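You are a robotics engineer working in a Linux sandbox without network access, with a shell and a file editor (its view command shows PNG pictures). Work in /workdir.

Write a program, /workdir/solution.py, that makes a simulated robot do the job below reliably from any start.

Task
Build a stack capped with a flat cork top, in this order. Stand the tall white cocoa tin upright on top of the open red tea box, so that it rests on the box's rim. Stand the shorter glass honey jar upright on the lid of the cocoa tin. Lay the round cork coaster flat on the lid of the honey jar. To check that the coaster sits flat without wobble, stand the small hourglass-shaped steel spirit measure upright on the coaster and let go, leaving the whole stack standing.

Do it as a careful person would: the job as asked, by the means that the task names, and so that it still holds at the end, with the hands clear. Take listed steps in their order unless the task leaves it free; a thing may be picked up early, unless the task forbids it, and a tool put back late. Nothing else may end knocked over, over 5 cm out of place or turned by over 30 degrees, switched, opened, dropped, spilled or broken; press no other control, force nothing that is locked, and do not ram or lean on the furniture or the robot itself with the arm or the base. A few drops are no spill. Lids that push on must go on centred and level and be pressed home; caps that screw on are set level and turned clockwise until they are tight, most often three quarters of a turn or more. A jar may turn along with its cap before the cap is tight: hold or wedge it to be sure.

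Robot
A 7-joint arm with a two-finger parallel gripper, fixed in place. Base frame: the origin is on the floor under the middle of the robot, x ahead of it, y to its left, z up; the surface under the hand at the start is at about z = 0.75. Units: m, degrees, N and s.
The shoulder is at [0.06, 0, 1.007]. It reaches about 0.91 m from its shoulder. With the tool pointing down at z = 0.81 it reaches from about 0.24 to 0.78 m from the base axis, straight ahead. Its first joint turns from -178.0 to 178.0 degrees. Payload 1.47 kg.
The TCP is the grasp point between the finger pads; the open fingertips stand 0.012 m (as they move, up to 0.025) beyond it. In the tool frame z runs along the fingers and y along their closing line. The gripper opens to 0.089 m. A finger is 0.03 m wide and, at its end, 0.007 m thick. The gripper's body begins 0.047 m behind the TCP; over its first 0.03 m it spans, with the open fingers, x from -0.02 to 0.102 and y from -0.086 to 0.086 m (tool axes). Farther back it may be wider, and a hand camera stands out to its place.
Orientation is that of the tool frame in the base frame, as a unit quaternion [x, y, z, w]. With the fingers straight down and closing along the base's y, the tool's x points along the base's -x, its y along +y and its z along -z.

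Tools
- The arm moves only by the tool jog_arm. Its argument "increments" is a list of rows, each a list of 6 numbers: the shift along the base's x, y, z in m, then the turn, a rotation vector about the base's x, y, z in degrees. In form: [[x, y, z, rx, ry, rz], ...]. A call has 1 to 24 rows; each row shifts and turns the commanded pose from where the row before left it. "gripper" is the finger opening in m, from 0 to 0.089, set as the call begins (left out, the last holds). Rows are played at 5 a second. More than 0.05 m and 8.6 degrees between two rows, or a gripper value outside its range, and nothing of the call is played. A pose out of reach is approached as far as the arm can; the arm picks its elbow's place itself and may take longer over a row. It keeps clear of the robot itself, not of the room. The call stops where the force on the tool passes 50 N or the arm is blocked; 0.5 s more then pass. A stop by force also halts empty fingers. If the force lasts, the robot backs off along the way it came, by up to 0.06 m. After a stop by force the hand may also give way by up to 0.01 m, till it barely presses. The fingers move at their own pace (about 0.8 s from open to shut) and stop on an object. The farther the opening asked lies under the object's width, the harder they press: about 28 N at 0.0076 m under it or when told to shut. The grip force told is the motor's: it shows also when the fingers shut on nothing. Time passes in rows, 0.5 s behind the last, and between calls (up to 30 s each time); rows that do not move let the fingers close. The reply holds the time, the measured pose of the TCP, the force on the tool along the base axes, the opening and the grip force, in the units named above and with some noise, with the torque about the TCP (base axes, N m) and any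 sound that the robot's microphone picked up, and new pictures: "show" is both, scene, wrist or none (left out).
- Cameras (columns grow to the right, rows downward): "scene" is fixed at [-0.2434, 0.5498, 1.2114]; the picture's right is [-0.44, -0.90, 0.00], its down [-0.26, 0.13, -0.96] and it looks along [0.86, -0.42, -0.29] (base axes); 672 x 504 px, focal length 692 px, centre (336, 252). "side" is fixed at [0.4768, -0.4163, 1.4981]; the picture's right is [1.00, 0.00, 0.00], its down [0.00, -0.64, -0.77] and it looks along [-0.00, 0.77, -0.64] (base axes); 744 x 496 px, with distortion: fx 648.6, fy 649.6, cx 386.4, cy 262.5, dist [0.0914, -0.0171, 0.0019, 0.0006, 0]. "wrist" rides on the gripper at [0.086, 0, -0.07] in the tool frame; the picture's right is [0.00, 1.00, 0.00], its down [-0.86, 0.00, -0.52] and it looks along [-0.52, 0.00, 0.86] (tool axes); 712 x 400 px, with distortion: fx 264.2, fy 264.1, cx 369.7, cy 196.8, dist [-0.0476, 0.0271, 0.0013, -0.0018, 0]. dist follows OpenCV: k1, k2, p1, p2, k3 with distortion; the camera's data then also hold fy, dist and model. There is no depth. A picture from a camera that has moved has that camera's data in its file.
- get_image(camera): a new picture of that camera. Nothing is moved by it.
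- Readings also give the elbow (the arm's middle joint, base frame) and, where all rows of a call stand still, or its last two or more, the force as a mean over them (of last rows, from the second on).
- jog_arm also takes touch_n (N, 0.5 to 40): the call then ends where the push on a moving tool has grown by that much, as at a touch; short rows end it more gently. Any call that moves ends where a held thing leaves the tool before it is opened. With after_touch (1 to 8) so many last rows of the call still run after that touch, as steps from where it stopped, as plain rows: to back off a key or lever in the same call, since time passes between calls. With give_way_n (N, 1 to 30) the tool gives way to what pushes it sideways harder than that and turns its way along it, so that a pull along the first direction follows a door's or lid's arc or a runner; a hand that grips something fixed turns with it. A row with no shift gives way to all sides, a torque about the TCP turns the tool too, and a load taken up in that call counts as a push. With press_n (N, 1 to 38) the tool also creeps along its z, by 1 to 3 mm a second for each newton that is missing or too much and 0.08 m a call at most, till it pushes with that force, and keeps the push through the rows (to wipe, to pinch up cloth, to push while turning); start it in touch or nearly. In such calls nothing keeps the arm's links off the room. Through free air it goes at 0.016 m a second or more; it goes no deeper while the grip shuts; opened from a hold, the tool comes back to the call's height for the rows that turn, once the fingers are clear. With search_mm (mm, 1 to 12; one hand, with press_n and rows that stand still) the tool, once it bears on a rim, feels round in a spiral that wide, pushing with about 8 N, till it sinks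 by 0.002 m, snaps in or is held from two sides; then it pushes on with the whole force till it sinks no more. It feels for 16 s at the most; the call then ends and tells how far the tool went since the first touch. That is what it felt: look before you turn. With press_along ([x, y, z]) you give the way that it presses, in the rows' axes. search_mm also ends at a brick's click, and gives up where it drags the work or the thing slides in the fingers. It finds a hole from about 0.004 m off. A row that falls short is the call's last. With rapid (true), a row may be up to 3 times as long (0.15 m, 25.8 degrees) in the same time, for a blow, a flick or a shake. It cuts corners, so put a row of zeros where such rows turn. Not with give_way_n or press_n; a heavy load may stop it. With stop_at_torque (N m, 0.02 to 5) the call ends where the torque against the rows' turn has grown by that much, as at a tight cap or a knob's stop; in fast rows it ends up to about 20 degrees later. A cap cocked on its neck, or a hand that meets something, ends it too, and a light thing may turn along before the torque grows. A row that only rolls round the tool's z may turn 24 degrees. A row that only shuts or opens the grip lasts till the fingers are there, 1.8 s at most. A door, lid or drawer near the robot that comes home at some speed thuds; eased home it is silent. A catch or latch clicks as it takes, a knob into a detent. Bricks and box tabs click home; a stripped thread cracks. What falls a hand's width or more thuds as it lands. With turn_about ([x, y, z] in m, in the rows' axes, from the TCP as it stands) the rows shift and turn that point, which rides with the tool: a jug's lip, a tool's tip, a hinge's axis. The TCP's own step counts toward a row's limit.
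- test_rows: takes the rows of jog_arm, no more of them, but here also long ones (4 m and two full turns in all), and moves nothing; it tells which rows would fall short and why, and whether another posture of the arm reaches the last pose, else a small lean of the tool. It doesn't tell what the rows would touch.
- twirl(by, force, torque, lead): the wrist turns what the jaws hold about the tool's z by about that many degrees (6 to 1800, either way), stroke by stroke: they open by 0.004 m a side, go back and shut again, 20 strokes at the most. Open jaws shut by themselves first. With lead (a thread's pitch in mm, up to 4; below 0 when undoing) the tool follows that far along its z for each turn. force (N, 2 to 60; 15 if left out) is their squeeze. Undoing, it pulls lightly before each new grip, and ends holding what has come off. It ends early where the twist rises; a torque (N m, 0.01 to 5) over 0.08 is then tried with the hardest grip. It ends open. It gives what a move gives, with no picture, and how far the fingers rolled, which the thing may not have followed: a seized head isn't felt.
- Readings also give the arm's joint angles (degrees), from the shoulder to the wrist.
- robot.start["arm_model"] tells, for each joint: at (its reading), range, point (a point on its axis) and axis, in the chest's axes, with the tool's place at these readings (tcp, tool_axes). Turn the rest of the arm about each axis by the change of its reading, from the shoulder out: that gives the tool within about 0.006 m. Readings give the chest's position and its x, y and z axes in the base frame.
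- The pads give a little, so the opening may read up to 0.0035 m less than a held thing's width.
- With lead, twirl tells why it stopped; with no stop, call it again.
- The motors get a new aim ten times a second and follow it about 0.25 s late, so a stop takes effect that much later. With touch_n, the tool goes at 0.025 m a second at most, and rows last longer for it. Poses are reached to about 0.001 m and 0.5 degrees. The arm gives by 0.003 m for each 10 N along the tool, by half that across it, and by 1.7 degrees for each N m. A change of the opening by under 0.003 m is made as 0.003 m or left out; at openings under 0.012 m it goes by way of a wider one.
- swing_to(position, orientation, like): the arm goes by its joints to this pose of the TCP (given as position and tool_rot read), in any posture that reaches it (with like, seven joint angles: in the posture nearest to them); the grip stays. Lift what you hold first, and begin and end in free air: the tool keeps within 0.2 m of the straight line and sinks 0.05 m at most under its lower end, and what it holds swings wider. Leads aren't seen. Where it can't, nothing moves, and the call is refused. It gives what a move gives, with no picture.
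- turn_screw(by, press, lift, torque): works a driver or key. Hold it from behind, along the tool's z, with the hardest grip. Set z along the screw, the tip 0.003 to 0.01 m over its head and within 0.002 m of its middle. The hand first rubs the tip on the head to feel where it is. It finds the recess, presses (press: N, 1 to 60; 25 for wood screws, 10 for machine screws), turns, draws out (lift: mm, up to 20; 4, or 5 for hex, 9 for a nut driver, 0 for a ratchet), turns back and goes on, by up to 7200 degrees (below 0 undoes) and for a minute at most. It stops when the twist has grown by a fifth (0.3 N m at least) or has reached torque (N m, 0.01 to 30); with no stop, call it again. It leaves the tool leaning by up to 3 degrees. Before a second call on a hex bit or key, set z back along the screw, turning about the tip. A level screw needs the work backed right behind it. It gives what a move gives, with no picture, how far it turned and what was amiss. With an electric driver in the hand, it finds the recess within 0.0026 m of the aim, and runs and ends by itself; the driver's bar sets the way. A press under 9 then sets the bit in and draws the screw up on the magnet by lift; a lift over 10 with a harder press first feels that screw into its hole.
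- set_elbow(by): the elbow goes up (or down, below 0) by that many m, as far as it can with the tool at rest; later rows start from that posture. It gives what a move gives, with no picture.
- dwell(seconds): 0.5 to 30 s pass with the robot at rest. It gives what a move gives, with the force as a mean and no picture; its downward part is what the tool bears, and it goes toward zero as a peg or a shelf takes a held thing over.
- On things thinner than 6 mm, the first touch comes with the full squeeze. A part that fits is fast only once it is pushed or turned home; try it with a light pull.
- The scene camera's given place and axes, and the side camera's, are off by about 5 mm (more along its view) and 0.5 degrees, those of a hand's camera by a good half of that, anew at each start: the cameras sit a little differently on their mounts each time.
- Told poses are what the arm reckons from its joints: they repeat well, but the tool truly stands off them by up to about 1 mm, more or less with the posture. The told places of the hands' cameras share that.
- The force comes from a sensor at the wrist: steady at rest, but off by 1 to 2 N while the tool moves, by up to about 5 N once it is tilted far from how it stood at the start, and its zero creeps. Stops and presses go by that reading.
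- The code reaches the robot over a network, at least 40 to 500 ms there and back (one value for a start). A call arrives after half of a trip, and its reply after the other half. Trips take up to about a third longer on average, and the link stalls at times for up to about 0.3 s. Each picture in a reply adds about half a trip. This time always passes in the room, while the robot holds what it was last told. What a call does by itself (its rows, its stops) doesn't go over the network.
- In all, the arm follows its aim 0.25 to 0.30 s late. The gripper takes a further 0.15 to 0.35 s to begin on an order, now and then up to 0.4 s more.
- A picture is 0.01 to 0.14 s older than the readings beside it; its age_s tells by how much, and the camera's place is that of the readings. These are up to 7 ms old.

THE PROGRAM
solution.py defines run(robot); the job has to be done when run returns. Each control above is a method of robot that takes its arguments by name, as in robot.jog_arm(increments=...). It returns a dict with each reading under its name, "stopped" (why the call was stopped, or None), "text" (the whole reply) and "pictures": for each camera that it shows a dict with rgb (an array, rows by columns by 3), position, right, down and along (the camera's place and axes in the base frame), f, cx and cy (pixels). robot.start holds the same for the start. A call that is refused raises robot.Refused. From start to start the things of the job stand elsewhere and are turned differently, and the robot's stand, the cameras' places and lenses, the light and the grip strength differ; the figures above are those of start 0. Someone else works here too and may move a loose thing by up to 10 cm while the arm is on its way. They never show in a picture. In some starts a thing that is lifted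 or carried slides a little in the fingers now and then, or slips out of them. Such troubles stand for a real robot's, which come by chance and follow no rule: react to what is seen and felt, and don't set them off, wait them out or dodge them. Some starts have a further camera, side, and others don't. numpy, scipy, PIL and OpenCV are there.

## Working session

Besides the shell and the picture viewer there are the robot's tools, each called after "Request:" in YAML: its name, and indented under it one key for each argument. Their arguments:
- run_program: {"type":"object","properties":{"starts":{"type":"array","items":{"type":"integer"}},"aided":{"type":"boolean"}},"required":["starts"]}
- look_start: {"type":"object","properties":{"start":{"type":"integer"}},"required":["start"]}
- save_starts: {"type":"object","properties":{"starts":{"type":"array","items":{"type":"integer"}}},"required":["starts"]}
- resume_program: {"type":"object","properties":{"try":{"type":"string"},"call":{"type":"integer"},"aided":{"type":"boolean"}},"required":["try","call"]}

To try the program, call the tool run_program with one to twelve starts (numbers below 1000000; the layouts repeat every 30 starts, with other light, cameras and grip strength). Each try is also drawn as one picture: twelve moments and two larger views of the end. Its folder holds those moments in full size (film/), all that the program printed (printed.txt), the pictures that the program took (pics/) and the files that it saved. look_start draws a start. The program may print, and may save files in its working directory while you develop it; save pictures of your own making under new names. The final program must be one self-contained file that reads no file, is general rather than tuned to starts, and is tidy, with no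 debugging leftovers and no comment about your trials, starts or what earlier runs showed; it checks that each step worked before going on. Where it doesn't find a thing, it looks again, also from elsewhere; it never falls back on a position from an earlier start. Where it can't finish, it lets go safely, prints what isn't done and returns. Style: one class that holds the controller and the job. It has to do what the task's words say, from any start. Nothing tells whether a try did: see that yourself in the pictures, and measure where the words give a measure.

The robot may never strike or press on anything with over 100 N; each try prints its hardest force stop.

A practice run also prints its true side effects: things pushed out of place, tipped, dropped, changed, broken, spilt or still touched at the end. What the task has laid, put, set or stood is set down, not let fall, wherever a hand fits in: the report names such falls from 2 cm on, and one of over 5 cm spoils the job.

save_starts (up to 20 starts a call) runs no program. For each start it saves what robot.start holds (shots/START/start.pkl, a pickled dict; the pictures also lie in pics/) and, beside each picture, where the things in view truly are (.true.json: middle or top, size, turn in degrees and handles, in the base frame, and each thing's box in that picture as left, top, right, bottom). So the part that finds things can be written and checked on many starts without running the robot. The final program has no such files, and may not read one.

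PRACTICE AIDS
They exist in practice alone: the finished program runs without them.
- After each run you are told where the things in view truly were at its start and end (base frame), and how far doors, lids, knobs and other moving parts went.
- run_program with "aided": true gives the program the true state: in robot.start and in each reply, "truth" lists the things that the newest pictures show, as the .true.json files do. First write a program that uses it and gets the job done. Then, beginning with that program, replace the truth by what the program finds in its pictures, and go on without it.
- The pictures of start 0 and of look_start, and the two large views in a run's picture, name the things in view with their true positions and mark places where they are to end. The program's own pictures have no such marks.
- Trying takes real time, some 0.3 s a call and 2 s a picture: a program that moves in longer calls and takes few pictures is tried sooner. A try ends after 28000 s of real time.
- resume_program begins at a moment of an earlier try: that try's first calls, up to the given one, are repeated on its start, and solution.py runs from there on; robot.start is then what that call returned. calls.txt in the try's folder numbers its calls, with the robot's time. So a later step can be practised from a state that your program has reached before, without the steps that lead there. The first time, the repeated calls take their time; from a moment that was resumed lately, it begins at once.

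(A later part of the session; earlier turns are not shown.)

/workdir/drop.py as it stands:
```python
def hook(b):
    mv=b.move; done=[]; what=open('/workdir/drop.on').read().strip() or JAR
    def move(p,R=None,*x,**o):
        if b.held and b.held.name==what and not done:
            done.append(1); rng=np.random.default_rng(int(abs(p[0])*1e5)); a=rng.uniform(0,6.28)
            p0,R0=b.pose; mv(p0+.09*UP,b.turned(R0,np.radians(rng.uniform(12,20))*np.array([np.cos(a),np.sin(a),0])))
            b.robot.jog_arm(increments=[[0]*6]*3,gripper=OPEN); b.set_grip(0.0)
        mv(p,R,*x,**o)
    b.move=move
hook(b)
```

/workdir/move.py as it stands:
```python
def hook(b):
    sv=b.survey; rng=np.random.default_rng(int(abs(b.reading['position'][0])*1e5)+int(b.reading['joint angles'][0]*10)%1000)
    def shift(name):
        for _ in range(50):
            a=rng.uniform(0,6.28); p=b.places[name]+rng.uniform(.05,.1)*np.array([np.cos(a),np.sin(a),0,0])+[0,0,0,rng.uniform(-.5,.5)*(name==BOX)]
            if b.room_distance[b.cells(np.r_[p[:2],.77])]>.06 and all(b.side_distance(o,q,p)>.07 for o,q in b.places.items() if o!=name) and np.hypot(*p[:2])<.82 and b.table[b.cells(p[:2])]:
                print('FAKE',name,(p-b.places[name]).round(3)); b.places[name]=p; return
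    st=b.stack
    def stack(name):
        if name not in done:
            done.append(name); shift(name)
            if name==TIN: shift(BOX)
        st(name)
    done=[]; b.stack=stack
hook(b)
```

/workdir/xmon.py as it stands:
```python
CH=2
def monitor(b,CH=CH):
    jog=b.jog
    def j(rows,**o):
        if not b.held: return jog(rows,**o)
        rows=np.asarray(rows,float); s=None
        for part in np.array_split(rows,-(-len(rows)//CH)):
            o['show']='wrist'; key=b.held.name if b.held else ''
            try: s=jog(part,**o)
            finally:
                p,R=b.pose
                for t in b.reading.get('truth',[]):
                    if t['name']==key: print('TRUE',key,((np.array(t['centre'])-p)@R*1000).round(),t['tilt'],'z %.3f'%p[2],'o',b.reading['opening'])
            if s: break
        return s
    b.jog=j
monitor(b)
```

Request:
run_program:
  starts: [94,95,96,97,98,99,100,101,102,103,104,105]

```text
start 94: the program ran to its end; ended at 246 s after 112 calls; force stops 0; side effects: none; picture: runs/043_start94/film.png
truly, at the start (base frame, m): cocoa tin middle [0.583, -0.105, 0.813], turned -29.0 degrees; tea box middle [0.399, 0.231, 0.789], turned -110.0 degrees; honey jar middle [0.574, 0.193, 0.798], turned 150.0 degrees; lid middle [0.583, -0.105, 0.87], turned -29.0 degrees; coaster middle [0.481, 0.439, 0.815], turned -45.0 degrees; lid middle [0.574, 0.193, 0.842], turned 150.0 degrees; spirit measure middle [0.131, 0.508, 0.794], turned -134.0 degrees; dial middle [0.481, 0.439, 0.798], turned to 0.0 degrees (shut 0.0, open 355.0); kitchen timer middle [0.481, 0.439, 0.767], turned -45.0 degrees
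truly, at the end (base frame, m): cocoa tin middle [0.401, 0.233, 0.891], turned -29.0 degrees; tea box middle [0.399, 0.231, 0.789], turned -110.0 degrees; honey jar middle [0.402, 0.232, 1.005], turned 150.0 degrees; lid middle [0.401, 0.233, 0.948], turned -29.0 degrees; coaster middle [0.405, 0.231, 1.059], turned -45.0 degrees; lid middle [0.402, 0.232, 1.049], turned 150.0 degrees; spirit measure middle [0.403, 0.232, 1.106], turned -164.0 degrees; dial middle [0.481, 0.439, 0.798], turned to 0.0 degrees (shut 0.0, open 355.0)
truly, parts that move: dial turns from 0 (shut) to 355 (open) degrees: 0 at the start, 0 to 0 on the way, 0 at the end; syrup pump slides from 0 (shut) to 13 (open) mm: -0 at the start, -0 to -0 on the way, -0 at the end

start 95: the program ran to its end; ended at 262 s after 117 calls; force stops 0; side effects: none; picture: runs/043_start95/film.png
truly, at the start (base frame, m): cocoa tin middle [0.389, -0.219, 0.813], turned 174.0 degrees; tea box middle [0.349, 0.109, 0.789], turned 13.0 degrees; honey jar middle [0.763, 0.014, 0.798], turned 64.0 degrees; lid middle [0.389, -0.219, 0.87], turned 174.0 degrees; coaster middle [0.6, 0.27, 0.815], turned -90.0 degrees; lid middle [0.763, 0.014, 0.842], turned 64.0 degrees; spirit measure middle [0.338, 0.228, 0.794], turned -12.0 degrees
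truly, at the end (base frame, m): cocoa tin middle [0.349, 0.112, 0.891], turned -166.0 degrees; tea box middle [0.349, 0.109, 0.789], turned 13.0 degrees; honey jar middle [0.347, 0.111, 1.005], turned 63.0 degrees; lid middle [0.349, 0.112, 0.948], turned -166.0 degrees; coaster middle [0.349, 0.109, 1.059], turned -130.0 degrees; lid middle [0.347, 0.111, 1.049], turned 63.0 degrees; spirit measure middle [0.353, 0.115, 1.106], turned -19.0 degrees
truly, parts that move: dial turns from 0 (shut) to 355 (open) degrees: 0 at the start, 0 to 0 on the way, 0 at the end; window handle turns from 0 (shut) to 90 (open) degrees: 0 at the start, 0 to 0 on the way, 0 at the end

start 96: the program ran to its end; ended at 332 s after 156 calls; force stops 0; side effects: none; picture: runs/043_start96/film.png
truly, at the start (base frame, m): cocoa tin middle [0.807, -0.067, 0.813], turned -123.0 degrees; tea box middle [0.487, 0.195, 0.789], turned 158.0 degrees; honey jar middle [0.727, 0.06, 0.798], turned -54.0 degrees; lid middle [0.807, -0.067, 0.87], turned -123.0 degrees; coaster middle [0.551, 0.439, 0.815], turned -45.0 degrees; lid middle [0.727, 0.06, 0.842], turned -54.0 degrees; spirit measure middle [0.45, 0.552, 0.794], turned 26.0 degrees
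truly, at the end (base frame, m): cocoa tin middle [0.488, 0.194, 0.891], turned -123.0 degrees; tea box middle [0.487, 0.195, 0.789], turned 158.0 degrees; honey jar middle [0.489, 0.194, 1.005], turned -47.0 degrees; lid middle [0.488, 0.194, 0.948], turned -123.0 degrees; coaster middle [0.491, 0.194, 1.059], turned -105.0 degrees; lid middle [0.489, 0.194, 1.049], turned -47.0 degrees; spirit measure middle [0.49, 0.193, 1.106], turned 27.0 degrees
truly, parts that move: window handle turns from 0 (shut) to 90 (open) degrees: 0 at the start, 0 to 0 on the way, 0 at the end; dial turns from 0 (shut) to 355 (open) degrees: 0 at the start, 0 to 0 on the way, 0 at the end; syrup pump slides from 0 (shut) to 13 (open) mm: -0 at the start, -0 to -0 on the way, -0 at the end; cold key of the frother slides from 0 (shut) to 2 (open) mm: -0 at the start, -0 to -0 on the way, -0 at the end
Setback: the honey jar slipped out of the fingers.

start 97: the program ran to its end; ended at 303 s after 123 calls; force stops 0; side effects: none; picture: runs/043_start97/film.png
truly, at the start (base frame, m): cocoa tin middle [0.479, 0.074, 0.813], turned -114.0 degrees; tea box middle [0.463, 0.267, 0.789], turned -124.0 degrees; honey jar middle [0.701, 0.359, 0.798], turned 110.0 degrees; lid middle [0.479, 0.074, 0.87], turned -114.0 degrees; coaster middle [0.481, 0.439, 0.815], turned -45.0 degrees; lid middle [0.701, 0.359, 0.842], turned 110.0 degrees; spirit measure middle [0.113, 0.468, 0.794], turned -107.0 degrees; mug middle [0.265, 0.612, 0.797], turned 155.0 degrees; dial middle [0.481, 0.439, 0.798], turned to 0.0 degrees (shut 0.0, open 355.0)
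truly, at the end (base frame, m): cocoa tin middle [0.464, 0.268, 0.891], turned -114.0 degrees; tea box middle [0.463, 0.267, 0.789], turned -124.0 degrees; honey jar middle [0.465, 0.269, 1.005], turned 110.0 degrees; lid middle [0.464, 0.268, 0.948], turned -114.0 degrees; coaster middle [0.464, 0.267, 1.059], turned -86.0 degrees; lid middle [0.465, 0.269, 1.049], turned 110.0 degrees; spirit measure middle [0.465, 0.273, 1.106], turned -177.0 degrees
truly, parts that move: dial turns from 0 (shut) to 355 (open) degrees: 0 at the start, 0 to 0 on the way, 0 at the end; window handle turns from 0 (shut) to 90 (open) degrees: 0 at the start, 0 to 0 on the way, 0 at the end; syrup pump slides from 0 (shut) to 13 (open) mm: -0 at the start, -0 to -0 on the way, -0 at the end

start 98: the program ran to its end; ended at 355 s after 151 calls; force stops 0; side effects: none; picture: runs/043_start98/film.png
truly, at the start (base frame, m): cocoa tin middle [0.588, 0.173, 0.813], turned 71.0 degrees; tea box middle [0.336, 0.286, 0.789], turned 0.0 degrees; honey jar middle [0.678, 0.359, 0.798], turned 118.0 degrees; lid middle [0.588, 0.173, 0.87], turned 71.0 degrees; coaster middle [0.516, 0.474, 0.815], turned -45.0 degrees; lid middle [0.678, 0.359, 0.842], turned 118.0 degrees; spirit measure middle [0.469, 0.55, 0.794], turned 142.0 degrees; dial middle [0.516, 0.474, 0.798], turned to 0.0 degrees (shut 0.0, open 355.0); kitchen timer middle [0.516, 0.474, 0.767], turned -45.0 degrees
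truly, at the end (base frame, m): cocoa tin middle [0.335, 0.287, 0.891], turned 71.0 degrees; tea box middle [0.336, 0.286, 0.789], turned 0.0 degrees; honey jar middle [0.334, 0.288, 1.005], turned 120.0 degrees; lid middle [0.335, 0.287, 0.948], turned 71.0 degrees; coaster middle [0.335, 0.289, 1.059], turned -45.0 degrees; lid middle [0.334, 0.288, 1.049], turned 120.0 degrees; spirit measure middle [0.333, 0.294, 1.106], turned 88.0 degrees
truly, parts that move: dial turns from 0 (shut) to 355 (open) degrees: 0 at the start, 0 to 0 on the way, 0 at the end; kitchen scale tare button slides from 0 (shut) to 2 (open) mm: -0 at the start, -0 to -0 on the way, -0 at the end; syrup pump slides from 0 (shut) to 13 (open) mm: -0 at the start, -0 to -0 on the way, -0 at the end
Setback: the honey jar slipped out of the fingers.

start 99: the program ran to its end; ended at 261 s after 120 calls; force stops 0; side effects: none; picture: runs/043_start99/film.png
truly, at the start (base frame, m): cocoa tin middle [0.52, 0.177, 0.813], turned -165.0 degrees; tea box middle [0.315, 0.344, 0.789], turned -12.0 degrees; honey jar middle [0.713, 0.464, 0.798], turned 176.0 degrees; lid middle [0.52, 0.177, 0.87], turned -165.0 degrees; coaster middle [0.481, 0.509, 0.815], turned -45.0 degrees; lid middle [0.713, 0.464, 0.842], turned 176.0 degrees; spirit measure middle [0.195, 0.591, 0.794], turned 102.0 degrees
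truly, at the end (base frame, m): cocoa tin middle [0.314, 0.346, 0.891], turned -164.0 degrees; tea box middle [0.315, 0.344, 0.789], turned -12.0 degrees; honey jar middle [0.314, 0.347, 1.005], turned 176.0 degrees; lid middle [0.314, 0.346, 0.948], turned -164.0 degrees; coaster middle [0.314, 0.348, 1.059], turned -45.0 degrees; lid middle [0.314, 0.347, 1.049], turned 176.0 degrees; spirit measure middle [0.318, 0.347, 1.106], turned 64.0 degrees
truly, parts that move: dial turns from 0 (shut) to 355 (open) degrees: 0 at the start, 0 to 0 on the way, 0 at the end

start 100: the program ran to its end; ended at 268 s after 127 calls; force stops 0; side effects: none; picture: runs/043_start100/film.png
truly, at the start (base frame, m): cocoa tin middle [0.595, 0.013, 0.813], turned -73.0 degrees; tea box middle [0.498, 0.226, 0.789], turned -98.0 degrees; honey jar middle [0.661, 0.424, 0.798], turned -164.0 degrees; lid middle [0.595, 0.013, 0.87], turned -73.0 degrees; coaster middle [0.516, 0.474, 0.815], turned -45.0 degrees; lid middle [0.661, 0.424, 0.842], turned -164.0 degrees; spirit measure middle [0.316, 0.435, 0.794], turned 154.0 degrees
truly, at the end (base frame, m): cocoa tin middle [0.499, 0.229, 0.891], turned -73.0 degrees; tea box middle [0.498, 0.226, 0.789], turned -98.0 degrees; honey jar middle [0.499, 0.23, 1.005], turned -164.0 degrees; lid middle [0.499, 0.229, 0.948], turned -73.0 degrees; coaster middle [0.5, 0.227, 1.059], turned -65.0 degrees; lid middle [0.499, 0.23, 1.049], turned -164.0 degrees; spirit measure middle [0.499, 0.227, 1.106], turned 126.0 degrees; dial middle [0.516, 0.474, 0.798], turned to 0.0 degrees (shut 0.0, open 355.0)
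truly, parts that move: dial turns from 0 (shut) to 355 (open) degrees: 0 at the start, 0 to 0 on the way, 0 at the end; syrup pump slides from 0 (shut) to 13 (open) mm: -0 at the start, -0 to -0 on the way, -0 at the end
Setback: the honey jar shifted in the fingers.

start 101: the program ran to its end; ended at 272 s after 112 calls; force stops 0; side effects: none; picture: runs/043_start101/film.png
truly, at the start (base frame, m): cocoa tin middle [0.571, 0.082, 0.813], turned 108.0 degrees; tea box middle [0.49, 0.319, 0.789], turned 118.0 degrees; honey jar middle [0.684, 0.36, 0.798], turned -116.0 degrees; lid middle [0.571, 0.082, 0.87], turned 108.0 degrees; coaster middle [0.552, 0.438, 0.815], turned -45.0 degrees; lid middle [0.684, 0.36, 0.842], turned -116.0 degrees; spirit measure middle [0.322, 0.373, 0.794], turned -18.0 degrees; dial middle [0.552, 0.438, 0.798], turned to 0.0 degrees (shut 0.0, open 355.0); kitchen timer middle [0.552, 0.438, 0.767], turned -45.0 degrees
truly, at the end (base frame, m): cocoa tin middle [0.489, 0.318, 0.891], turned 108.0 degrees; tea box middle [0.49, 0.319, 0.789], turned 118.0 degrees; honey jar middle [0.49, 0.318, 1.005], turned -116.0 degrees; lid middle [0.489, 0.318, 0.948], turned 108.0 degrees; coaster middle [0.493, 0.317, 1.059], turned -45.0 degrees; lid middle [0.49, 0.318, 1.05], turned -116.0 degrees; spirit measure middle [0.493, 0.32, 1.106], turned -26.0 degrees; dial middle [0.551, 0.438, 0.798], turned to 0.0 degrees (shut 0.0, open 355.0); kitchen timer middle [0.551, 0.438, 0.767], turned -45.0 degrees
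truly, parts that move: dial turns from 0 (shut) to 355 (open) degrees: 0 at the start, 0 to 0 on the way, 0 at the end; kitchen scale tare button slides from 0 (shut) to 2 (open) mm: -0 at the start, -0 to -0 on the way, -0 at the end; syrup pump slides from 0 (shut) to 13 (open) mm: -0 at the start, -0 to -0 on the way, -0 at the end

start 102: the program ran to its end; ended at 243 s after 113 calls; force stops 0; side effects: none; picture: runs/043_start102/film.png
truly, at the start (base frame, m): cocoa tin middle [0.616, 0.111, 0.813], turned -116.0 degrees; tea box middle [0.407, 0.266, 0.789], turned 96.0 degrees; honey jar middle [0.727, 0.447, 0.798], turned -24.0 degrees; lid middle [0.616, 0.111, 0.87], turned -116.0 degrees; coaster middle [0.481, 0.509, 0.815], turned -45.0 degrees; lid middle [0.727, 0.447, 0.842], turned -24.0 degrees; spirit measure middle [0.15, 0.461, 0.794], turned -115.0 degrees; mug middle [0.265, 0.682, 0.797], turned 155.0 degrees; dial middle [0.481, 0.509, 0.798], turned to 0.0 degrees (shut 0.0, open 355.0); tall glass middle [0.205, 0.771, 0.825], turned -45.0 degrees; paper straw middle [0.135, 0.815, 0.858], turned -39.0 degrees; paper straw middle [0.141, 0.827, 0.858], turned -5.0 degrees; kitchen timer middle [0.481, 0.509, 0.767], turned -45.0 degrees; paper straw middle [0.142, 0.837, 0.858], turned 8.0 degrees
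truly, at the end (base frame, m): cocoa tin middle [0.406, 0.267, 0.891], turned -116.0 degrees; tea box middle [0.407, 0.266, 0.789], turned 96.0 degrees; honey jar middle [0.407, 0.268, 1.005], turned -22.0 degrees; lid middle [0.406, 0.267, 0.948], turned -116.0 degrees; coaster middle [0.408, 0.268, 1.059], turned -104.0 degrees; lid middle [0.407, 0.268, 1.049], turned -22.0 degrees; spirit measure middle [0.41, 0.268, 1.106], turned -151.0 degrees
truly, parts that move: dial turns from 0 (shut) to 355 (open) degrees: 0 at the start, 0 to 0 on the way, 0 at the end; window handle turns from 0 (shut) to 90 (open) degrees: 0 at the start, 0 to 0 on the way, 0 at the end

start 103: the program ran to its end; ended at 236 s after 113 calls; force stops 0; side effects: none; picture: runs/043_start103/film.png
truly, at the start (base frame, m): cocoa tin middle [0.372, 0.143, 0.813], turned -28.0 degrees; tea box middle [0.281, 0.224, 0.789], turned -125.0 degrees; honey jar middle [0.587, 0.364, 0.798], turned 46.0 degrees; lid middle [0.372, 0.143, 0.87], turned -28.0 degrees; coaster middle [0.445, 0.474, 0.815], turned -45.0 degrees; lid middle [0.587, 0.364, 0.842], turned 46.0 degrees; spirit measure middle [0.119, 0.507, 0.794], turned 98.0 degrees
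truly, at the end (base frame, m): cocoa tin middle [0.284, 0.225, 0.891], turned -28.0 degrees; tea box middle [0.281, 0.224, 0.789], turned -125.0 degrees; honey jar middle [0.283, 0.225, 1.005], turned 46.0 degrees; lid middle [0.284, 0.225, 0.948], turned -28.0 degrees; coaster middle [0.284, 0.223, 1.059], turned -45.0 degrees; lid middle [0.283, 0.225, 1.049], turned 46.0 degrees; spirit measure middle [0.282, 0.224, 1.106], turned 88.0 degrees
truly, parts that move: dial turns from 0 (shut) to 355 (open) degrees: 0 at the start, 0 to 0 on the way, 0 at the end; syrup pump slides from 0 (shut) to 13 (open) mm: -0 at the start, -0 to -0 on the way, -0 at the end

start 104: the program ran to its end; ended at 230 s after 112 calls; force stops 0; side effects: none; picture: runs/043_start104/film.png
truly, at the start (base frame, m): cocoa tin middle [0.477, 0.255, 0.813], turned 169.0 degrees; tea box middle [0.403, 0.388, 0.789], turned 8.0 degrees; honey jar middle [0.681, 0.511, 0.798], turned -150.0 degrees; lid middle [0.477, 0.255, 0.87], turned 169.0 degrees; coaster middle [0.481, 0.509, 0.815], turned -45.0 degrees; lid middle [0.681, 0.511, 0.842], turned -150.0 degrees; spirit measure middle [0.225, 0.335, 0.794], turned -60.0 degrees
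truly, at the end (base frame, m): cocoa tin middle [0.402, 0.389, 0.891], turned 169.0 degrees; tea box middle [0.403, 0.388, 0.789], turned 8.0 degrees; honey jar middle [0.403, 0.391, 1.005], turned 171.0 degrees; lid middle [0.402, 0.389, 0.948], turned 169.0 degrees; coaster middle [0.402, 0.393, 1.059], turned -44.0 degrees; lid middle [0.403, 0.391, 1.049], turned 171.0 degrees; spirit measure middle [0.4, 0.396, 1.106], turned -40.0 degrees; dial middle [0.481, 0.509, 0.798], turned to 0.0 degrees (shut 0.0, open 355.0); kitchen timer middle [0.481, 0.509, 0.767], turned -45.0 degrees
truly, parts that move: dial turns from 0 (shut) to 355 (open) degrees: 0 at the start, 0 to 0 on the way, 0 at the end; syrup pump slides from 0 (shut) to 13 (open) mm: -0 at the start, -0 to -0 on the way, -0 at the end

start 105: the program ran to its end; ended at 250 s after 107 calls; force stops 0; side effects: none; picture: runs/043_start105/film.png
truly, at the start (base frame, m): cocoa tin middle [0.446, 0.1, 0.813], turned 39.0 degrees; tea box middle [0.541, 0.257, 0.789], turned -121.0 degrees; honey jar middle [0.663, 0.318, 0.798], turned 37.0 degrees; lid middle [0.446, 0.1, 0.87], turned 39.0 degrees; coaster middle [0.551, 0.439, 0.815], turned -45.0 degrees; lid middle [0.663, 0.318, 0.842], turned 37.0 degrees; spirit measure middle [0.387, 0.295, 0.794], turned -80.0 degrees
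truly, at the end (base frame, m): cocoa tin middle [0.542, 0.258, 0.891], turned 40.0 degrees; tea box middle [0.541, 0.257, 0.789], turned -121.0 degrees; honey jar middle [0.543, 0.259, 1.005], turned 37.0 degrees; lid middle [0.542, 0.258, 0.948], turned 40.0 degrees; coaster middle [0.543, 0.259, 1.059], turned -65.0 degrees; lid middle [0.543, 0.259, 1.049], turned 37.0 degrees; spirit measure middle [0.54, 0.262, 1.106], turned -81.0 degrees; dial middle [0.551, 0.439, 0.798], turned to 0.0 degrees (shut 0.0, open 355.0); kitchen timer middle [0.551, 0.439, 0.767], turned -45.0 degrees
truly, parts that move: dial turns from 0 (shut) to 355 (open) degrees: 0 at the start, 0 to 0 on the way, 0 at the end; kitchen scale tare button slides from 0 (shut) to 2 (open) mm: -0 at the start, -0 to -0 on the way, -0 at the end
```

View /workdir/runs/043_start98/film.png

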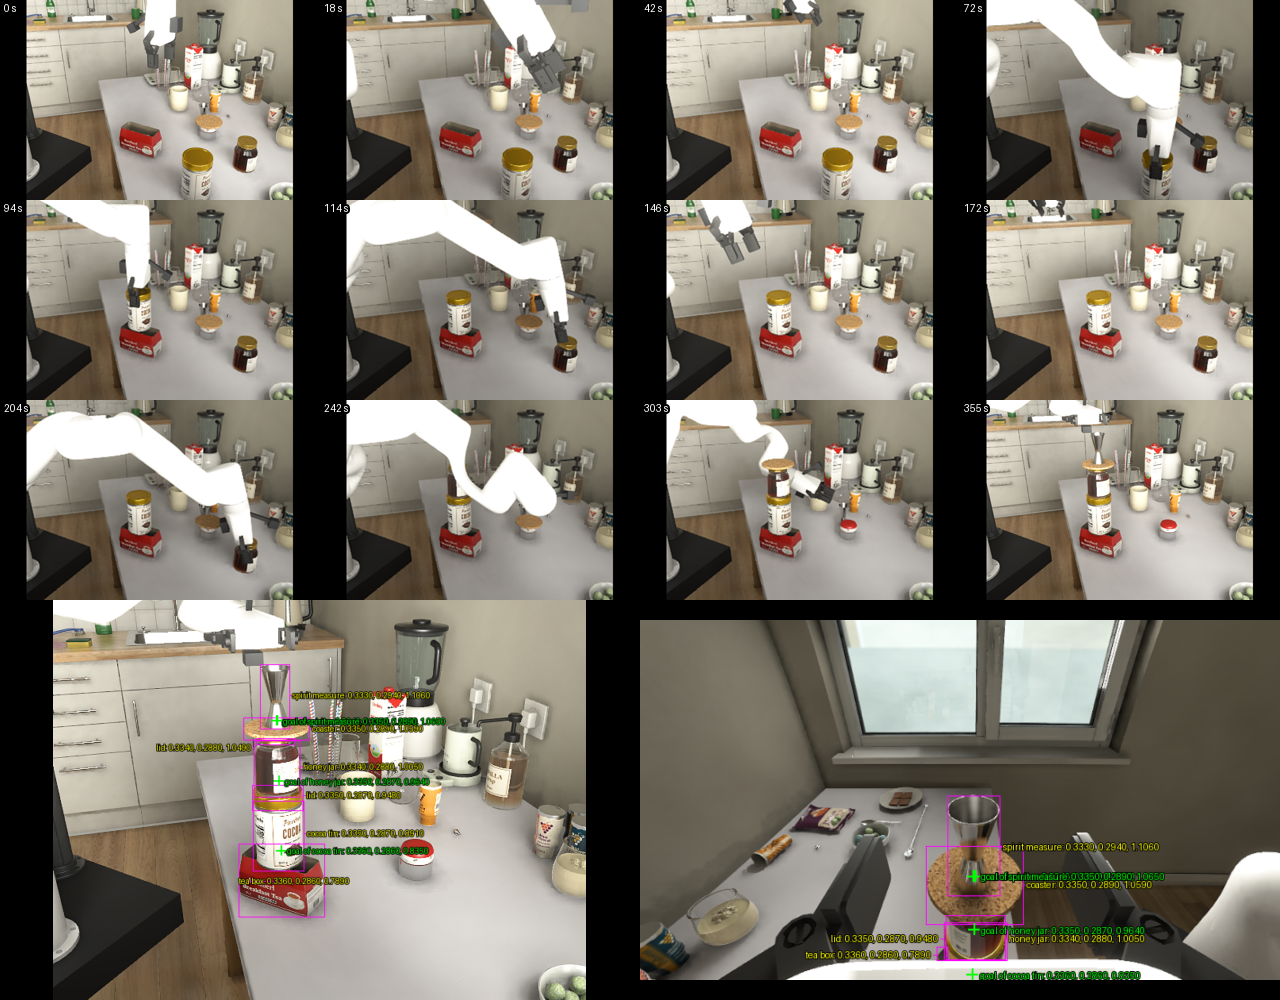

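```bash
cd /workdir && for s in 96 98 100; do echo == $s; grep -B7 -A1 "^Setback" runs/043_start$s/dbg.txt | cut -c1-200; grep "^PLAN\|^FALLEN" runs/043_start$s/dbg.txt | cut -c1-120; done
```

```text
== 96
NOTE honey jar [0.7268 0.0594 0.849  0.    ] t 114.2
 honey jar 0.00033339522329194836
  #53 jog_a 2 {'touch_n': 4} t 115.6 [0.7156, 0.0622, 0.8842] [ 5 35  2 84 -5 53 24] F [0.2, 0.4, 0.7] T [-0.03, 0.05, 0.0] o 0.0888  
  #54 jog_a 24 {'touch_n': 4} t 121.1 [0.7267, 0.0592, 0.8101] [ 5 43  1 84 -6 44 25] F [0.2, 0.6, 0.4] T [-0.07, 0.05, -0.01] o 0.0888  
  #55 jog_a 4 {'gripper': 0.0} t 123.4 [0.7268, 0.0593, 0.8104] [ 5 43  1 84 -6 44 25] F [1.3, 0.4, 0.5] T [-0.03, 0.05, 0.0] o 0.0689  
  #56 jog_a 16 {} t 125.5 [0.727, 0.0598, 0.9022] [ 5 36  2 80 -5 56 24] F [0.3, 0.7, 0.2] T [-0.08, 0.04, -0.02] o 0.04 stopped in row 7: the held thing left the tool; the commanded pose is now the m
  #57 dwell 0 {} t 127.2 [0.7268, 0.0597, 0.9025] [ 5 36  2 80 -5 56 24] F [0.4, 0.3, 0.5] T [-0.03, 0.09, 0.0] o 0.0  
Setback: the honey jar slipped out of the fingers.
  #58 jog_a 4 {'gripper': 0.089} t 129.8 [0.7268, 0.0598, 0.9025] [ 5 36  2 80 -5 56 24] F [0.4, 0.3, 0.4] T [-0.03, 0.1, -0.01] o 0.0888  
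PLAN cocoa tin cost 0.87 0.75 0 18 0 [-5. 51. -1. 65.  3. 46. -7.]
PLAN honey jar cost 0.19 0.18 0 9 0 [ 5. 43.  1. 84. -5. 45. 24.]
PLAN honey jar cost 0.10 0.10 0 9 0 [ 5. 42.  0. 86. -1. 43.  6.]
PLAN coaster cost 2.24 2.05 0 71 0 [  49.   28.    4.  126. -138.   51.   70.]
PLAN spirit measure cost 7.02 4.67 0 68 0 [  53.   39.   -4.  108.  142.   41. -156.]
== 98
NOTE honey jar [ 0.6789  0.3596  0.849  -0.    ] t 112.7
 honey jar 0.0005284042045914119
  #49 jog_a 2 {'touch_n': 4} t 114.3 [0.6573, 0.3529, 0.8838] [ 29  36   3  85 -10  42  23] F [0.2, 0.2, 0.3] T [-0.03, 0.04, -0.02] o 0.0887  
  #50 jog_a 24 {'touch_n': 4} t 120.0 [0.6782, 0.3599, 0.8135] [ 29  47   2  81 -11  36  24] F [0.3, 0.1, 0.0] T [-0.02, 0.04, -0.01] o 0.0887  
  #51 jog_a 4 {'gripper': 0.0} t 122.3 [0.6785, 0.3593, 0.8137] [ 30  46   2  80 -12  36  24] F [0.6, -1.9, 0.7] T [-0.09, 0.02, -0.02] o 0.0676  
  #52 jog_a 16 {} t 124.9 [0.6783, 0.3602, 0.9342] [ 29  38   4  74 -10  50  22] F [0.6, 0.1, -0.1] T [-0.01, 0.08, -0.01] o 0.0452 stopped in row 8: the held thing left the tool; the commanded pose i
  #53 dwell 0 {} t 126.7 [0.6785, 0.3603, 0.9344] [ 29  38   3  74 -10  50  22] F [0.4, 0.3, 0.1] T [-0.04, 0.06, -0.02] o 0.0  
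Setback: the honey jar slipped out of the fingers.
  #54 jog_a 4 {'gripper': 0.089} t 129.4 [0.6785, 0.3603, 0.9344] [ 29  38   4  74 -10  50  22] F [0.4, 0.2, 0.3] T [-0.04, 0.07, -0.03] o 0.0887  
PLAN cocoa tin cost 0.10 0.08 0 0 0 [ 18.  23.  -0. 105.   0.  52.   3.]
PLAN honey jar cost 0.37 0.35 0 18 0 [ 30.  47.   2.  80. -11.  36.  23.]
PLAN honey jar cost 0.29 0.28 0 18 0 [32. 47. -1. 80. -7. 36. 21.]
PLAN coaster cost 2.10 2.08 0 71 0 [ 16.  49.   7.  90.  74.  71. -46.]
PLAN spirit measure cost 11.83 7.16 0 68 0 [  58.   45.    7.  100. -114.   52.  142.]
== 100
NOTE honey jar [ 0.6619  0.4238  0.849  -0.    ] t 95.0
 honey jar 0.00043414374496181013
  #50 jog_a 2 {'touch_n': 4} t 96.2 [0.6413, 0.412, 0.8838] [33 40  4 80 -6 43 10] F [0.2, 0.0, 0.3] T [0.01, 0.05, 0.01] o 0.0888  
  #51 jog_a 24 {'touch_n': 4} t 101.6 [0.6625, 0.4242, 0.8142] [33 51  4 73 -7 39 10] F [0.3, -0.3, 0.3] T [0.04, 0.05, 0.03] o 0.0888  
  #52 jog_a 4 {'gripper': 0.0} t 103.6 [0.6623, 0.4245, 0.8142] [33 51  4 73 -7 38 10] F [-0.5, -0.7, 0.8] T [-0.03, 0.0, 0.01] o 0.0677  
  #53 jog_a 16 {} t 105.8 [0.6619, 0.4236, 0.9007] [33 45  4 69 -6 49  9] F [0.6, -0.3, -4.4] T [0.04, 0.08, 0.02] o 0.0588 stopped in row 7: the held thing left the tool; the commanded pose is now th
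  #54 dwell 0 {} t 107.3 [0.6618, 0.4236, 0.9003] [33 45  4 69 -6 49  9] F [0.5, -0.2, -4.7] T [0.04, 0.08, 0.02] o 0.0588  
Setback: the honey jar shifted in the fingers.
  #55 jog_a 2 {} t 108.3 [0.6629, 0.4244, 0.8849] [33 46  4 70 -6 47  9] F [0.6, -0.1, -4.7] T [0.02, 0.08, 0.03] o 0.0588  
PLAN cocoa tin cost 0.08 0.08 0 0 0 [  8.  20.  -7. 110.   3.  50.  -1.]
PLAN honey jar cost 1.44 0.47 0 18 0 [34. 51.  3. 73. -6. 38.  9.]
PLAN honey jar cost 1.34 0.45 0 18 0 [ 27.  52.  13.  73. -18.  39.  15.]
PLAN coaster cost 5.16 4.79 0 57 0 [  78.   38.  -15.  102.  -68.   50. -142.]
PLAN spirit measure cost 2.97 2.89 0 62 0 [ 75.  27.   5. 126. -86.  63. 150.]
```

```bash
cd /workdir && cp -r src src_ctx7_final && python3 dev.py final && python3 -c "import ast;ast.parse(open('solution.py').read())" && grep -n "DEBUG\|open(\|pickle\|truth\|print(" solution.py; grep -n "#" solution.py | grep -v "# ----" | cut -c1-170; tail -32 solution.py; md5sum solution.py
```

```text
1221:                print("The stack stands.")
1224:                print(f"Setback: {setback}.")
1226:        print("Not done: stacking the " + ", the ".join(STACK[len(self.stacked):]) + ".")
19:# On its side, a tin or a jar goes by another name; its yaw then points from foot to lid.
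23:# radius: of the top outline; skirt: how far that outline goes down; body: the widest radius;
24:# width, depth: the fingers' opening on it and how far under its top they hold it;
25:# colour: how it looks from above; proof: how well a picture has to match it, from 0 to 1.
37:BOX_RIM = (0.064, 0.0255)  # half length and half width
38:PINCH_OPENING = 0.036  # for going over and under the coaster's edge
39:PINCH_REACH = 0.061  # from the TCP to the middle of the pinched coaster
40:HANG_DEPTH = 0.033  # from the rim down to the TCP when the measure hangs on level fingers by its flare
41:SHORT_LIFT = 0.08  # a lidded thing that can't be carried straight is lifted this far and then swung
42:SWING_COST = 6.0  # what that counts as, against the strain of straight strokes
44:# Spheres that cover the arm: last joint that moves it, x, y, z from the shoulder at zero angles, radius.
53:# Spheres that cover the hand: share of the opening that adds to y, x, y, z in the tool frame, radius.
59:# Joint angles within which the arm neither stretches straight nor folds onto itself.
61:MAST = (-0.115, 0.175, 0.03)  # x, y and radius of the mast on the robot's stand
63:# The map of the room: its cell, its lowest corner and its cells along x, y and z.
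279:        short = 0.006 if name == FALLEN[TIN] else 0.0  # of the axis: lying, the tin would meet the palm
1007:            # A lying thing is judged from above only: on its way in, the camera sees it end on.
1100:            if name not in self.held.source:  # held by its side, it hides the stack, which has just been inspected
1133:                if self.held.name == MEASURE:  # it rises off the fingers as it lands, so nothing is felt
            self.recover()
        except self.setbacks:
            if self.held and self.feel(np.r_[self.pose[0][:2], TABLE], 0.004):
                self.let_go()

    def build(self):
        """Do the job; after a setback, take stock and go on from there."""
        troubles = []
        while len(troubles) < 10 and all(troubles.count(trouble) < 4 for trouble in troubles):
            try:
                if troubles:
                    self.recover()
                if not self.obstacles:
                    self.survey()
                elif BOX in self.places:
                    self.inspect_stack()
                if BOX not in self.places:
                    self.find(BOX)
                for name in STACK[len(self.stacked):]:
                    self.stack(name)
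                print("The stack stands.")
                return
            except self.setbacks as setback:
                print(f"Setback: {setback}.")
                troubles.append(str(setback))
        print("Not done: stacking the " + ", the ".join(STACK[len(self.stacked):]) + ".")
        with suppress(*self.setbacks):
            self.give_up()


def run(robot):
    StackBuilder(robot).build()
56c442185028b059e830c787eb30c414  solution.py
```

Request:
run_program:
  starts: [106,107,108,109,110,111,112,113,114,115,116,117]

```text
start 106: the program ran to its end; ended at 270 s after 111 calls; force stops 0; side effects: none; picture: runs/044_start106/film.png
truly, at the start (base frame, m): cocoa tin middle [0.42, 0.118, 0.813], turned 107.0 degrees; tea box middle [0.357, 0.311, 0.789], turned 157.0 degrees; honey jar middle [0.628, 0.47, 0.798], turned 147.0 degrees; lid middle [0.42, 0.118, 0.87], turned 107.0 degrees; coaster middle [0.375, 0.545, 0.815], turned -45.0 degrees; lid middle [0.628, 0.47, 0.842], turned 147.0 degrees; spirit measure middle [0.188, 0.375, 0.794], turned -156.0 degrees
truly, at the end (base frame, m): cocoa tin middle [0.357, 0.31, 0.891], turned 107.0 degrees; tea box middle [0.357, 0.311, 0.789], turned 157.0 degrees; honey jar middle [0.359, 0.311, 1.005], turned 141.0 degrees; lid middle [0.357, 0.31, 0.948], turned 107.0 degrees; coaster middle [0.358, 0.312, 1.059], turned -105.0 degrees; lid middle [0.359, 0.311, 1.049], turned 141.0 degrees; spirit measure middle [0.356, 0.311, 1.106], turned -152.0 degrees; dial middle [0.375, 0.545, 0.798], turned to 0.0 degrees (shut 0.0, open 355.0)
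truly, parts that move: dial turns from 0 (shut) to 355 (open) degrees: 0 at the start, 0 to 0 on the way, 0 at the end; syrup pump slides from 0 (shut) to 13 (open) mm: -0 at the start, -0 to -0 on the way, -0 at the end
The stack stands.

start 107: the program ran to its end; ended at 252 s after 115 calls; force stops 0; side effects: none; picture: runs/044_start107/film.png
truly, at the start (base frame, m): cocoa tin middle [0.379, 0.167, 0.813], turned 54.0 degrees; tea box middle [0.514, 0.205, 0.789], turned 112.0 degrees; honey jar middle [0.655, 0.429, 0.798], turned 32.0 degrees; lid middle [0.379, 0.167, 0.87], turned 54.0 degrees; coaster middle [0.445, 0.474, 0.815], turned -45.0 degrees; lid middle [0.655, 0.429, 0.842], turned 32.0 degrees; spirit measure middle [0.287, 0.378, 0.794], turned -87.0 degrees; dial middle [0.445, 0.474, 0.798], turned to 0.0 degrees (shut 0.0, open 355.0); kitchen timer middle [0.445, 0.474, 0.767], turned -45.0 degrees; mug middle [0.23, 0.647, 0.797], turned 155.0 degrees; opened yoghurt bottle middle [0.399, 0.683, 0.799], turned 125.0 degrees
truly, at the end (base frame, m): cocoa tin middle [0.514, 0.204, 0.891], turned 54.0 degrees; tea box middle [0.514, 0.205, 0.789], turned 112.0 degrees; honey jar middle [0.514, 0.205, 1.005], turned 32.0 degrees; lid middle [0.514, 0.204, 0.948], turned 54.0 degrees; coaster middle [0.518, 0.204, 1.059], turned -66.0 degrees; lid middle [0.514, 0.205, 1.049], turned 32.0 degrees; spirit measure middle [0.513, 0.206, 1.106], turned -80.0 degrees; dial middle [0.445, 0.474, 0.798], turned to 0.0 degrees (shut 0.0, open 355.0)
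truly, parts that move: dial turns from 0 (shut) to 355 (open) degrees: 0 at the start, 0 to 0 on the way, 0 at the end; syrup pump slides from 0 (shut) to 13 (open) mm: -0 at the start, -0 to -0 on the way, -0 at the end
The stack stands.

start 108: the program ran to its end; ended at 232 s after 110 calls; force stops 0; side effects: none; picture: runs/044_start108/film.png
truly, at the start (base frame, m): cocoa tin middle [0.443, 0.061, 0.813], turned 107.0 degrees; tea box middle [0.283, 0.253, 0.789], turned -38.0 degrees; honey jar middle [0.556, 0.123, 0.798], turned 90.0 degrees; lid middle [0.443, 0.061, 0.87], turned 107.0 degrees; coaster middle [0.516, 0.403, 0.815], turned -45.0 degrees; lid middle [0.556, 0.123, 0.842], turned 90.0 degrees; spirit measure middle [0.232, 0.456, 0.794], turned 179.0 degrees; dial middle [0.516, 0.403, 0.798], turned to 0.0 degrees (shut 0.0, open 355.0); kitchen timer middle [0.516, 0.403, 0.767], turned -45.0 degrees; mug middle [0.3, 0.576, 0.797], turned 155.0 degrees
truly, at the end (base frame, m): cocoa tin middle [0.283, 0.255, 0.891], turned 107.0 degrees; tea box middle [0.283, 0.253, 0.789], turned -38.0 degrees; honey jar middle [0.284, 0.256, 1.005], turned 90.0 degrees; lid middle [0.283, 0.255, 0.948], turned 107.0 degrees; coaster middle [0.283, 0.256, 1.059], turned -25.0 degrees; lid middle [0.284, 0.256, 1.049], turned 90.0 degrees; spirit measure middle [0.283, 0.255, 1.106], turned 117.0 degrees
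truly, parts that move: dial turns from 0 (shut) to 355 (open) degrees: 0 at the start, 0 to 0 on the way, 0 at the end; syrup pump slides from 0 (shut) to 13 (open) mm: -0 at the start, -0 to -0 on the way, -0 at the end
The stack stands.

start 109: the program ran to its end; ended at 248 s after 115 calls; force stops 0; side effects: none; picture: runs/044_start109/film.png
truly, at the start (base frame, m): cocoa tin middle [0.59, 0.085, 0.813], turned -152.0 degrees; tea box middle [0.408, 0.108, 0.789], turned -156.0 degrees; honey jar middle [0.581, 0.253, 0.798], turned -176.0 degrees; lid middle [0.59, 0.085, 0.87], turned -152.0 degrees; coaster middle [0.445, 0.474, 0.815], turned -45.0 degrees; lid middle [0.581, 0.253, 0.842], turned -176.0 degrees; spirit measure middle [0.103, 0.397, 0.794], turned -34.0 degrees
truly, at the end (base frame, m): cocoa tin middle [0.409, 0.109, 0.891], turned -152.0 degrees; tea box middle [0.408, 0.108, 0.789], turned -156.0 degrees; honey jar middle [0.41, 0.109, 1.005], turned -176.0 degrees; lid middle [0.409, 0.109, 0.948], turned -152.0 degrees; coaster middle [0.41, 0.11, 1.059], turned -104.0 degrees; lid middle [0.41, 0.109, 1.049], turned -176.0 degrees; spirit measure middle [0.405, 0.111, 1.106], turned -76.0 degrees
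truly, parts that move: dial turns from 0 (shut) to 355 (open) degrees: 0 at the start, 0 to 0 on the way, 0 at the end; syrup pump slides from 0 (shut) to 13 (open) mm: -0 at the start, -0 to -0 on the way, -0 at the end
The stack stands.

start 110: the program ran to its end; ended at 246 s after 119 calls; force stops 0; side effects: none; picture: runs/044_start110/film.png
truly, at the start (base frame, m): cocoa tin middle [0.614, -0.025, 0.813], turned 23.0 degrees; tea box middle [0.501, 0.186, 0.789], turned -149.0 degrees; honey jar middle [0.611, 0.354, 0.798], turned -15.0 degrees; lid middle [0.614, -0.025, 0.87], turned 23.0 degrees; coaster middle [0.481, 0.439, 0.815], turned -45.0 degrees; lid middle [0.611, 0.354, 0.842], turned -15.0 degrees; spirit measure middle [0.162, 0.458, 0.794], turned -146.0 degrees; dial middle [0.481, 0.439, 0.798], turned to 0.0 degrees (shut 0.0, open 355.0); mug middle [0.265, 0.612, 0.797], turned 155.0 degrees; kitchen timer middle [0.481, 0.439, 0.767], turned -45.0 degrees; opened yoghurt bottle middle [0.435, 0.647, 0.799], turned 125.0 degrees; tall glass middle [0.205, 0.7, 0.825], turned -45.0 degrees; paper straw middle [0.135, 0.745, 0.858], turned -39.0 degrees
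truly, at the end (base frame, m): cocoa tin middle [0.503, 0.187, 0.891], turned 23.0 degrees; tea box middle [0.501, 0.186, 0.789], turned -149.0 degrees; honey jar middle [0.504, 0.187, 1.005], turned -15.0 degrees; lid middle [0.503, 0.187, 0.948], turned 23.0 degrees; coaster middle [0.503, 0.19, 1.059], turned -105.0 degrees; lid middle [0.504, 0.187, 1.049], turned -15.0 degrees; spirit measure middle [0.506, 0.188, 1.106], turned 143.0 degrees
truly, parts that move: dial turns from 0 (shut) to 355 (open) degrees: 0 at the start, 0 to 0 on the way, 0 at the end; syrup pump slides from 0 (shut) to 13 (open) mm: -0 at the start, -0 to -0 on the way, -0 at the end
The stack stands.

start 111: the program ran to its end; ended at 253 s after 115 calls; force stops 0; side effects: none; picture: runs/044_start111/film.png
truly, at the start (base frame, m): cocoa tin middle [0.603, 0.033, 0.813], turned 24.0 degrees; tea box middle [0.34, 0.203, 0.789], turned 9.0 degrees; honey jar middle [0.527, 0.304, 0.798], turned -66.0 degrees; lid middle [0.603, 0.033, 0.87], turned 24.0 degrees; coaster middle [0.481, 0.439, 0.815], turned -45.0 degrees; lid middle [0.527, 0.304, 0.842], turned -66.0 degrees; spirit measure middle [0.181, 0.376, 0.794], turned -46.0 degrees
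truly, at the end (base frame, m): cocoa tin middle [0.338, 0.206, 0.891], turned 24.0 degrees; tea box middle [0.34, 0.203, 0.789], turned 9.0 degrees; honey jar middle [0.339, 0.207, 1.005], turned -66.0 degrees; lid middle [0.338, 0.206, 0.948], turned 24.0 degrees; coaster middle [0.338, 0.207, 1.059], turned -45.0 degrees; lid middle [0.339, 0.207, 1.049], turned -66.0 degrees; spirit measure middle [0.335, 0.204, 1.106], turned -58.0 degrees; dial middle [0.481, 0.439, 0.798], turned to 0.0 degrees (shut 0.0, open 355.0)
truly, parts that move: dial turns from 0 (shut) to 355 (open) degrees: 0 at the start, 0 to 0 on the way, 0 at the end; syrup pump slides from 0 (shut) to 13 (open) mm: -0 at the start, -0 to -0 on the way, -0 at the end
The stack stands.

start 112: the program ran to its end; ended at 237 s after 112 calls; force stops 0; side effects: none; picture: runs/044_start112/film.png
truly, at the start (base frame, m): cocoa tin middle [0.629, -0.028, 0.813], turned -55.0 degrees; tea box middle [0.484, 0.249, 0.789], turned -175.0 degrees; honey jar middle [0.663, 0.245, 0.798], turned -53.0 degrees; lid middle [0.629, -0.028, 0.87], turned -55.0 degrees; coaster middle [0.551, 0.439, 0.815], turned -45.0 degrees; lid middle [0.663, 0.245, 0.842], turned -53.0 degrees; spirit measure middle [0.465, 0.501, 0.794], turned -145.0 degrees; dial middle [0.551, 0.439, 0.798], turned to 0.0 degrees (shut 0.0, open 355.0); mug middle [0.336, 0.612, 0.797], turned 155.0 degrees; kitchen timer middle [0.551, 0.439, 0.767], turned -45.0 degrees
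truly, at the end (base frame, m): cocoa tin middle [0.485, 0.248, 0.891], turned -56.0 degrees; tea box middle [0.484, 0.249, 0.789], turned -175.0 degrees; honey jar middle [0.486, 0.249, 1.005], turned -53.0 degrees; lid middle [0.485, 0.248, 0.948], turned -56.0 degrees; coaster middle [0.484, 0.253, 1.059], turned -105.0 degrees; lid middle [0.486, 0.249, 1.049], turned -53.0 degrees; spirit measure middle [0.485, 0.256, 1.106], turned 150.0 degrees; dial middle [0.551, 0.439, 0.798], turned to 0.0 degrees (shut 0.0, open 355.0)
truly, parts that move: dial turns from 0 (shut) to 355 (open) degrees: 0 at the start, 0 to 0 on the way, 0 at the end; syrup pump slides from 0 (shut) to 13 (open) mm: -0 at the start, -0 to -0 on the way, -0 at the end
The stack stands.

start 113: the program ran to its end; ended at 242 s after 108 calls; force stops 0; side effects: none; picture: runs/044_start113/film.png
truly, at the start (base frame, m): cocoa tin middle [0.683, 0.123, 0.813], turned 69.0 degrees; tea box middle [0.457, 0.27, 0.789], turned 122.0 degrees; honey jar middle [0.563, 0.174, 0.798], turned -152.0 degrees; lid middle [0.683, 0.123, 0.87], turned 69.0 degrees; coaster middle [0.551, 0.509, 0.815], turned -45.0 degrees; lid middle [0.563, 0.174, 0.842], turned -152.0 degrees; spirit measure middle [0.352, 0.509, 0.794], turned -44.0 degrees
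truly, at the end (base frame, m): cocoa tin middle [0.455, 0.269, 0.891], turned 68.0 degrees; tea box middle [0.457, 0.27, 0.789], turned 122.0 degrees; honey jar middle [0.459, 0.269, 1.005], turned -161.0 degrees; lid middle [0.455, 0.269, 0.948], turned 68.0 degrees; coaster middle [0.464, 0.265, 1.059], turned -25.0 degrees; lid middle [0.459, 0.269, 1.049], turned -161.0 degrees; spirit measure middle [0.466, 0.269, 1.106], turned -52.0 degrees
truly, parts that move: dial turns from 0 (shut) to 355 (open) degrees: 0 at the start, 0 to 0.1 on the way, 0.1 at the end
The stack stands.

start 114: the program ran to its end; ended at 246 s after 115 calls; force stops 0; side effects: none; picture: runs/044_start114/film.png
truly, at the start (base frame, m): cocoa tin middle [0.764, -0.047, 0.813], turned 55.0 degrees; tea box middle [0.551, 0.265, 0.789], turned -55.0 degrees; honey jar middle [0.69, 0.318, 0.798], turned -38.0 degrees; lid middle [0.764, -0.047, 0.87], turned 55.0 degrees; coaster middle [0.516, 0.474, 0.815], turned -45.0 degrees; lid middle [0.69, 0.318, 0.842], turned -38.0 degrees; spirit measure middle [0.352, 0.192, 0.794], turned -55.0 degrees
truly, at the end (base frame, m): cocoa tin middle [0.551, 0.267, 0.891], turned 55.0 degrees; tea box middle [0.551, 0.265, 0.789], turned -55.0 degrees; honey jar middle [0.553, 0.267, 1.005], turned -43.0 degrees; lid middle [0.551, 0.267, 0.948], turned 55.0 degrees; coaster middle [0.55, 0.268, 1.059], turned -65.0 degrees; lid middle [0.553, 0.267, 1.049], turned -43.0 degrees; spirit measure middle [0.549, 0.267, 1.106], turned -101.0 degrees
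truly, parts that move: dial turns from 0 (shut) to 355 (open) degrees: 0 at the start, 0 to 0 on the way, 0 at the end; syrup pump slides from 0 (shut) to 13 (open) mm: -0 at the start, -0 to -0 on the way, -0 at the end
The stack stands.

start 115: the program ran to its end; ended at 282 s after 117 calls; force stops 0; side effects: none; picture: runs/044_start115/film.png
truly, at the start (base frame, m): cocoa tin middle [0.325, 0.076, 0.813], turned 48.0 degrees; tea box middle [0.321, 0.386, 0.789], turned -119.0 degrees; honey jar middle [0.764, 0.213, 0.798], turned -54.0 degrees; lid middle [0.325, 0.076, 0.87], turned 48.0 degrees; coaster middle [0.55, 0.52, 0.815], turned -90.0 degrees; lid middle [0.764, 0.213, 0.842], turned -54.0 degrees; spirit measure middle [0.411, 0.521, 0.794], turned -51.0 degrees
truly, at the end (base frame, m): cocoa tin middle [0.322, 0.385, 0.891], turned 47.0 degrees; tea box middle [0.321, 0.386, 0.789], turned -118.0 degrees; honey jar middle [0.323, 0.385, 1.005], turned -55.0 degrees; lid middle [0.322, 0.385, 0.948], turned 47.0 degrees; coaster middle [0.322, 0.387, 1.059], turned -90.0 degrees; lid middle [0.323, 0.385, 1.049], turned -55.0 degrees; spirit measure middle [0.321, 0.388, 1.106], turned -7.0 degrees
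truly, parts that move: dial turns from 0 (shut) to 355 (open) degrees: 0 at the start, 0 to 0 on the way, 0 at the end
The stack stands.

start 116: the program ran to its end; ended at 250 s after 116 calls; force stops 0; side effects: none; picture: runs/044_start116/film.png
truly, at the start (base frame, m): cocoa tin middle [0.643, 0.029, 0.813], turned 48.0 degrees; tea box middle [0.353, 0.342, 0.789], turned -52.0 degrees; honey jar middle [0.677, 0.41, 0.798], turned -112.0 degrees; lid middle [0.643, 0.029, 0.87], turned 48.0 degrees; coaster middle [0.587, 0.474, 0.815], turned -45.0 degrees; lid middle [0.677, 0.41, 0.842], turned -112.0 degrees; spirit measure middle [0.473, 0.514, 0.794], turned 111.0 degrees
truly, at the end (base frame, m): cocoa tin middle [0.353, 0.343, 0.891], turned 48.0 degrees; tea box middle [0.353, 0.342, 0.789], turned -52.0 degrees; honey jar middle [0.355, 0.344, 1.005], turned -113.0 degrees; lid middle [0.353, 0.343, 0.948], turned 48.0 degrees; coaster middle [0.353, 0.347, 1.059], turned -24.0 degrees; lid middle [0.355, 0.344, 1.049], turned -113.0 degrees; spirit measure middle [0.355, 0.347, 1.106], turned 176.0 degrees
truly, parts that move: dial turns from 0 (shut) to 355 (open) degrees: 0 at the start, 0 to 0 on the way, 0 at the end; syrup pump slides from 0 (shut) to 13 (open) mm: -0 at the start, -0 to -0 on the way, -0 at the end
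The stack stands.

start 117: the program ran to its end; ended at 336 s after 150 calls; force stops 0; side effects: none; picture: runs/044_start117/film.png
truly, at the start (base frame, m): cocoa tin middle [0.651, -0.021, 0.813], turned -46.0 degrees; tea box middle [0.411, 0.274, 0.789], turned -25.0 degrees; honey jar middle [0.527, 0.121, 0.798], turned 145.0 degrees; lid middle [0.651, -0.021, 0.87], turned -46.0 degrees; coaster middle [0.516, 0.474, 0.815], turned -45.0 degrees; lid middle [0.527, 0.121, 0.842], turned 145.0 degrees; spirit measure middle [0.246, 0.364, 0.794], turned -40.0 degrees
truly, at the end (base frame, m): cocoa tin middle [0.411, 0.276, 0.891], turned -46.0 degrees; tea box middle [0.411, 0.274, 0.789], turned -25.0 degrees; honey jar middle [0.413, 0.275, 1.005], turned 143.0 degrees; lid middle [0.411, 0.276, 0.948], turned -46.0 degrees; coaster middle [0.417, 0.274, 1.059], turned -45.0 degrees; lid middle [0.413, 0.275, 1.049], turned 143.0 degrees; spirit measure middle [0.416, 0.276, 1.106], turned -40.0 degrees; dial middle [0.516, 0.474, 0.798], turned to 0.1 degrees (shut 0.0, open 355.0); kitchen timer middle [0.516, 0.474, 0.767], turned -45.0 degrees
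truly, parts that move: dial turns from 0 (shut) to 355 (open) degrees: 0 at the start, 0 to 0.1 on the way, 0.1 at the end
Setback: the honey jar slipped out of the fingers.
The stack stands.
```

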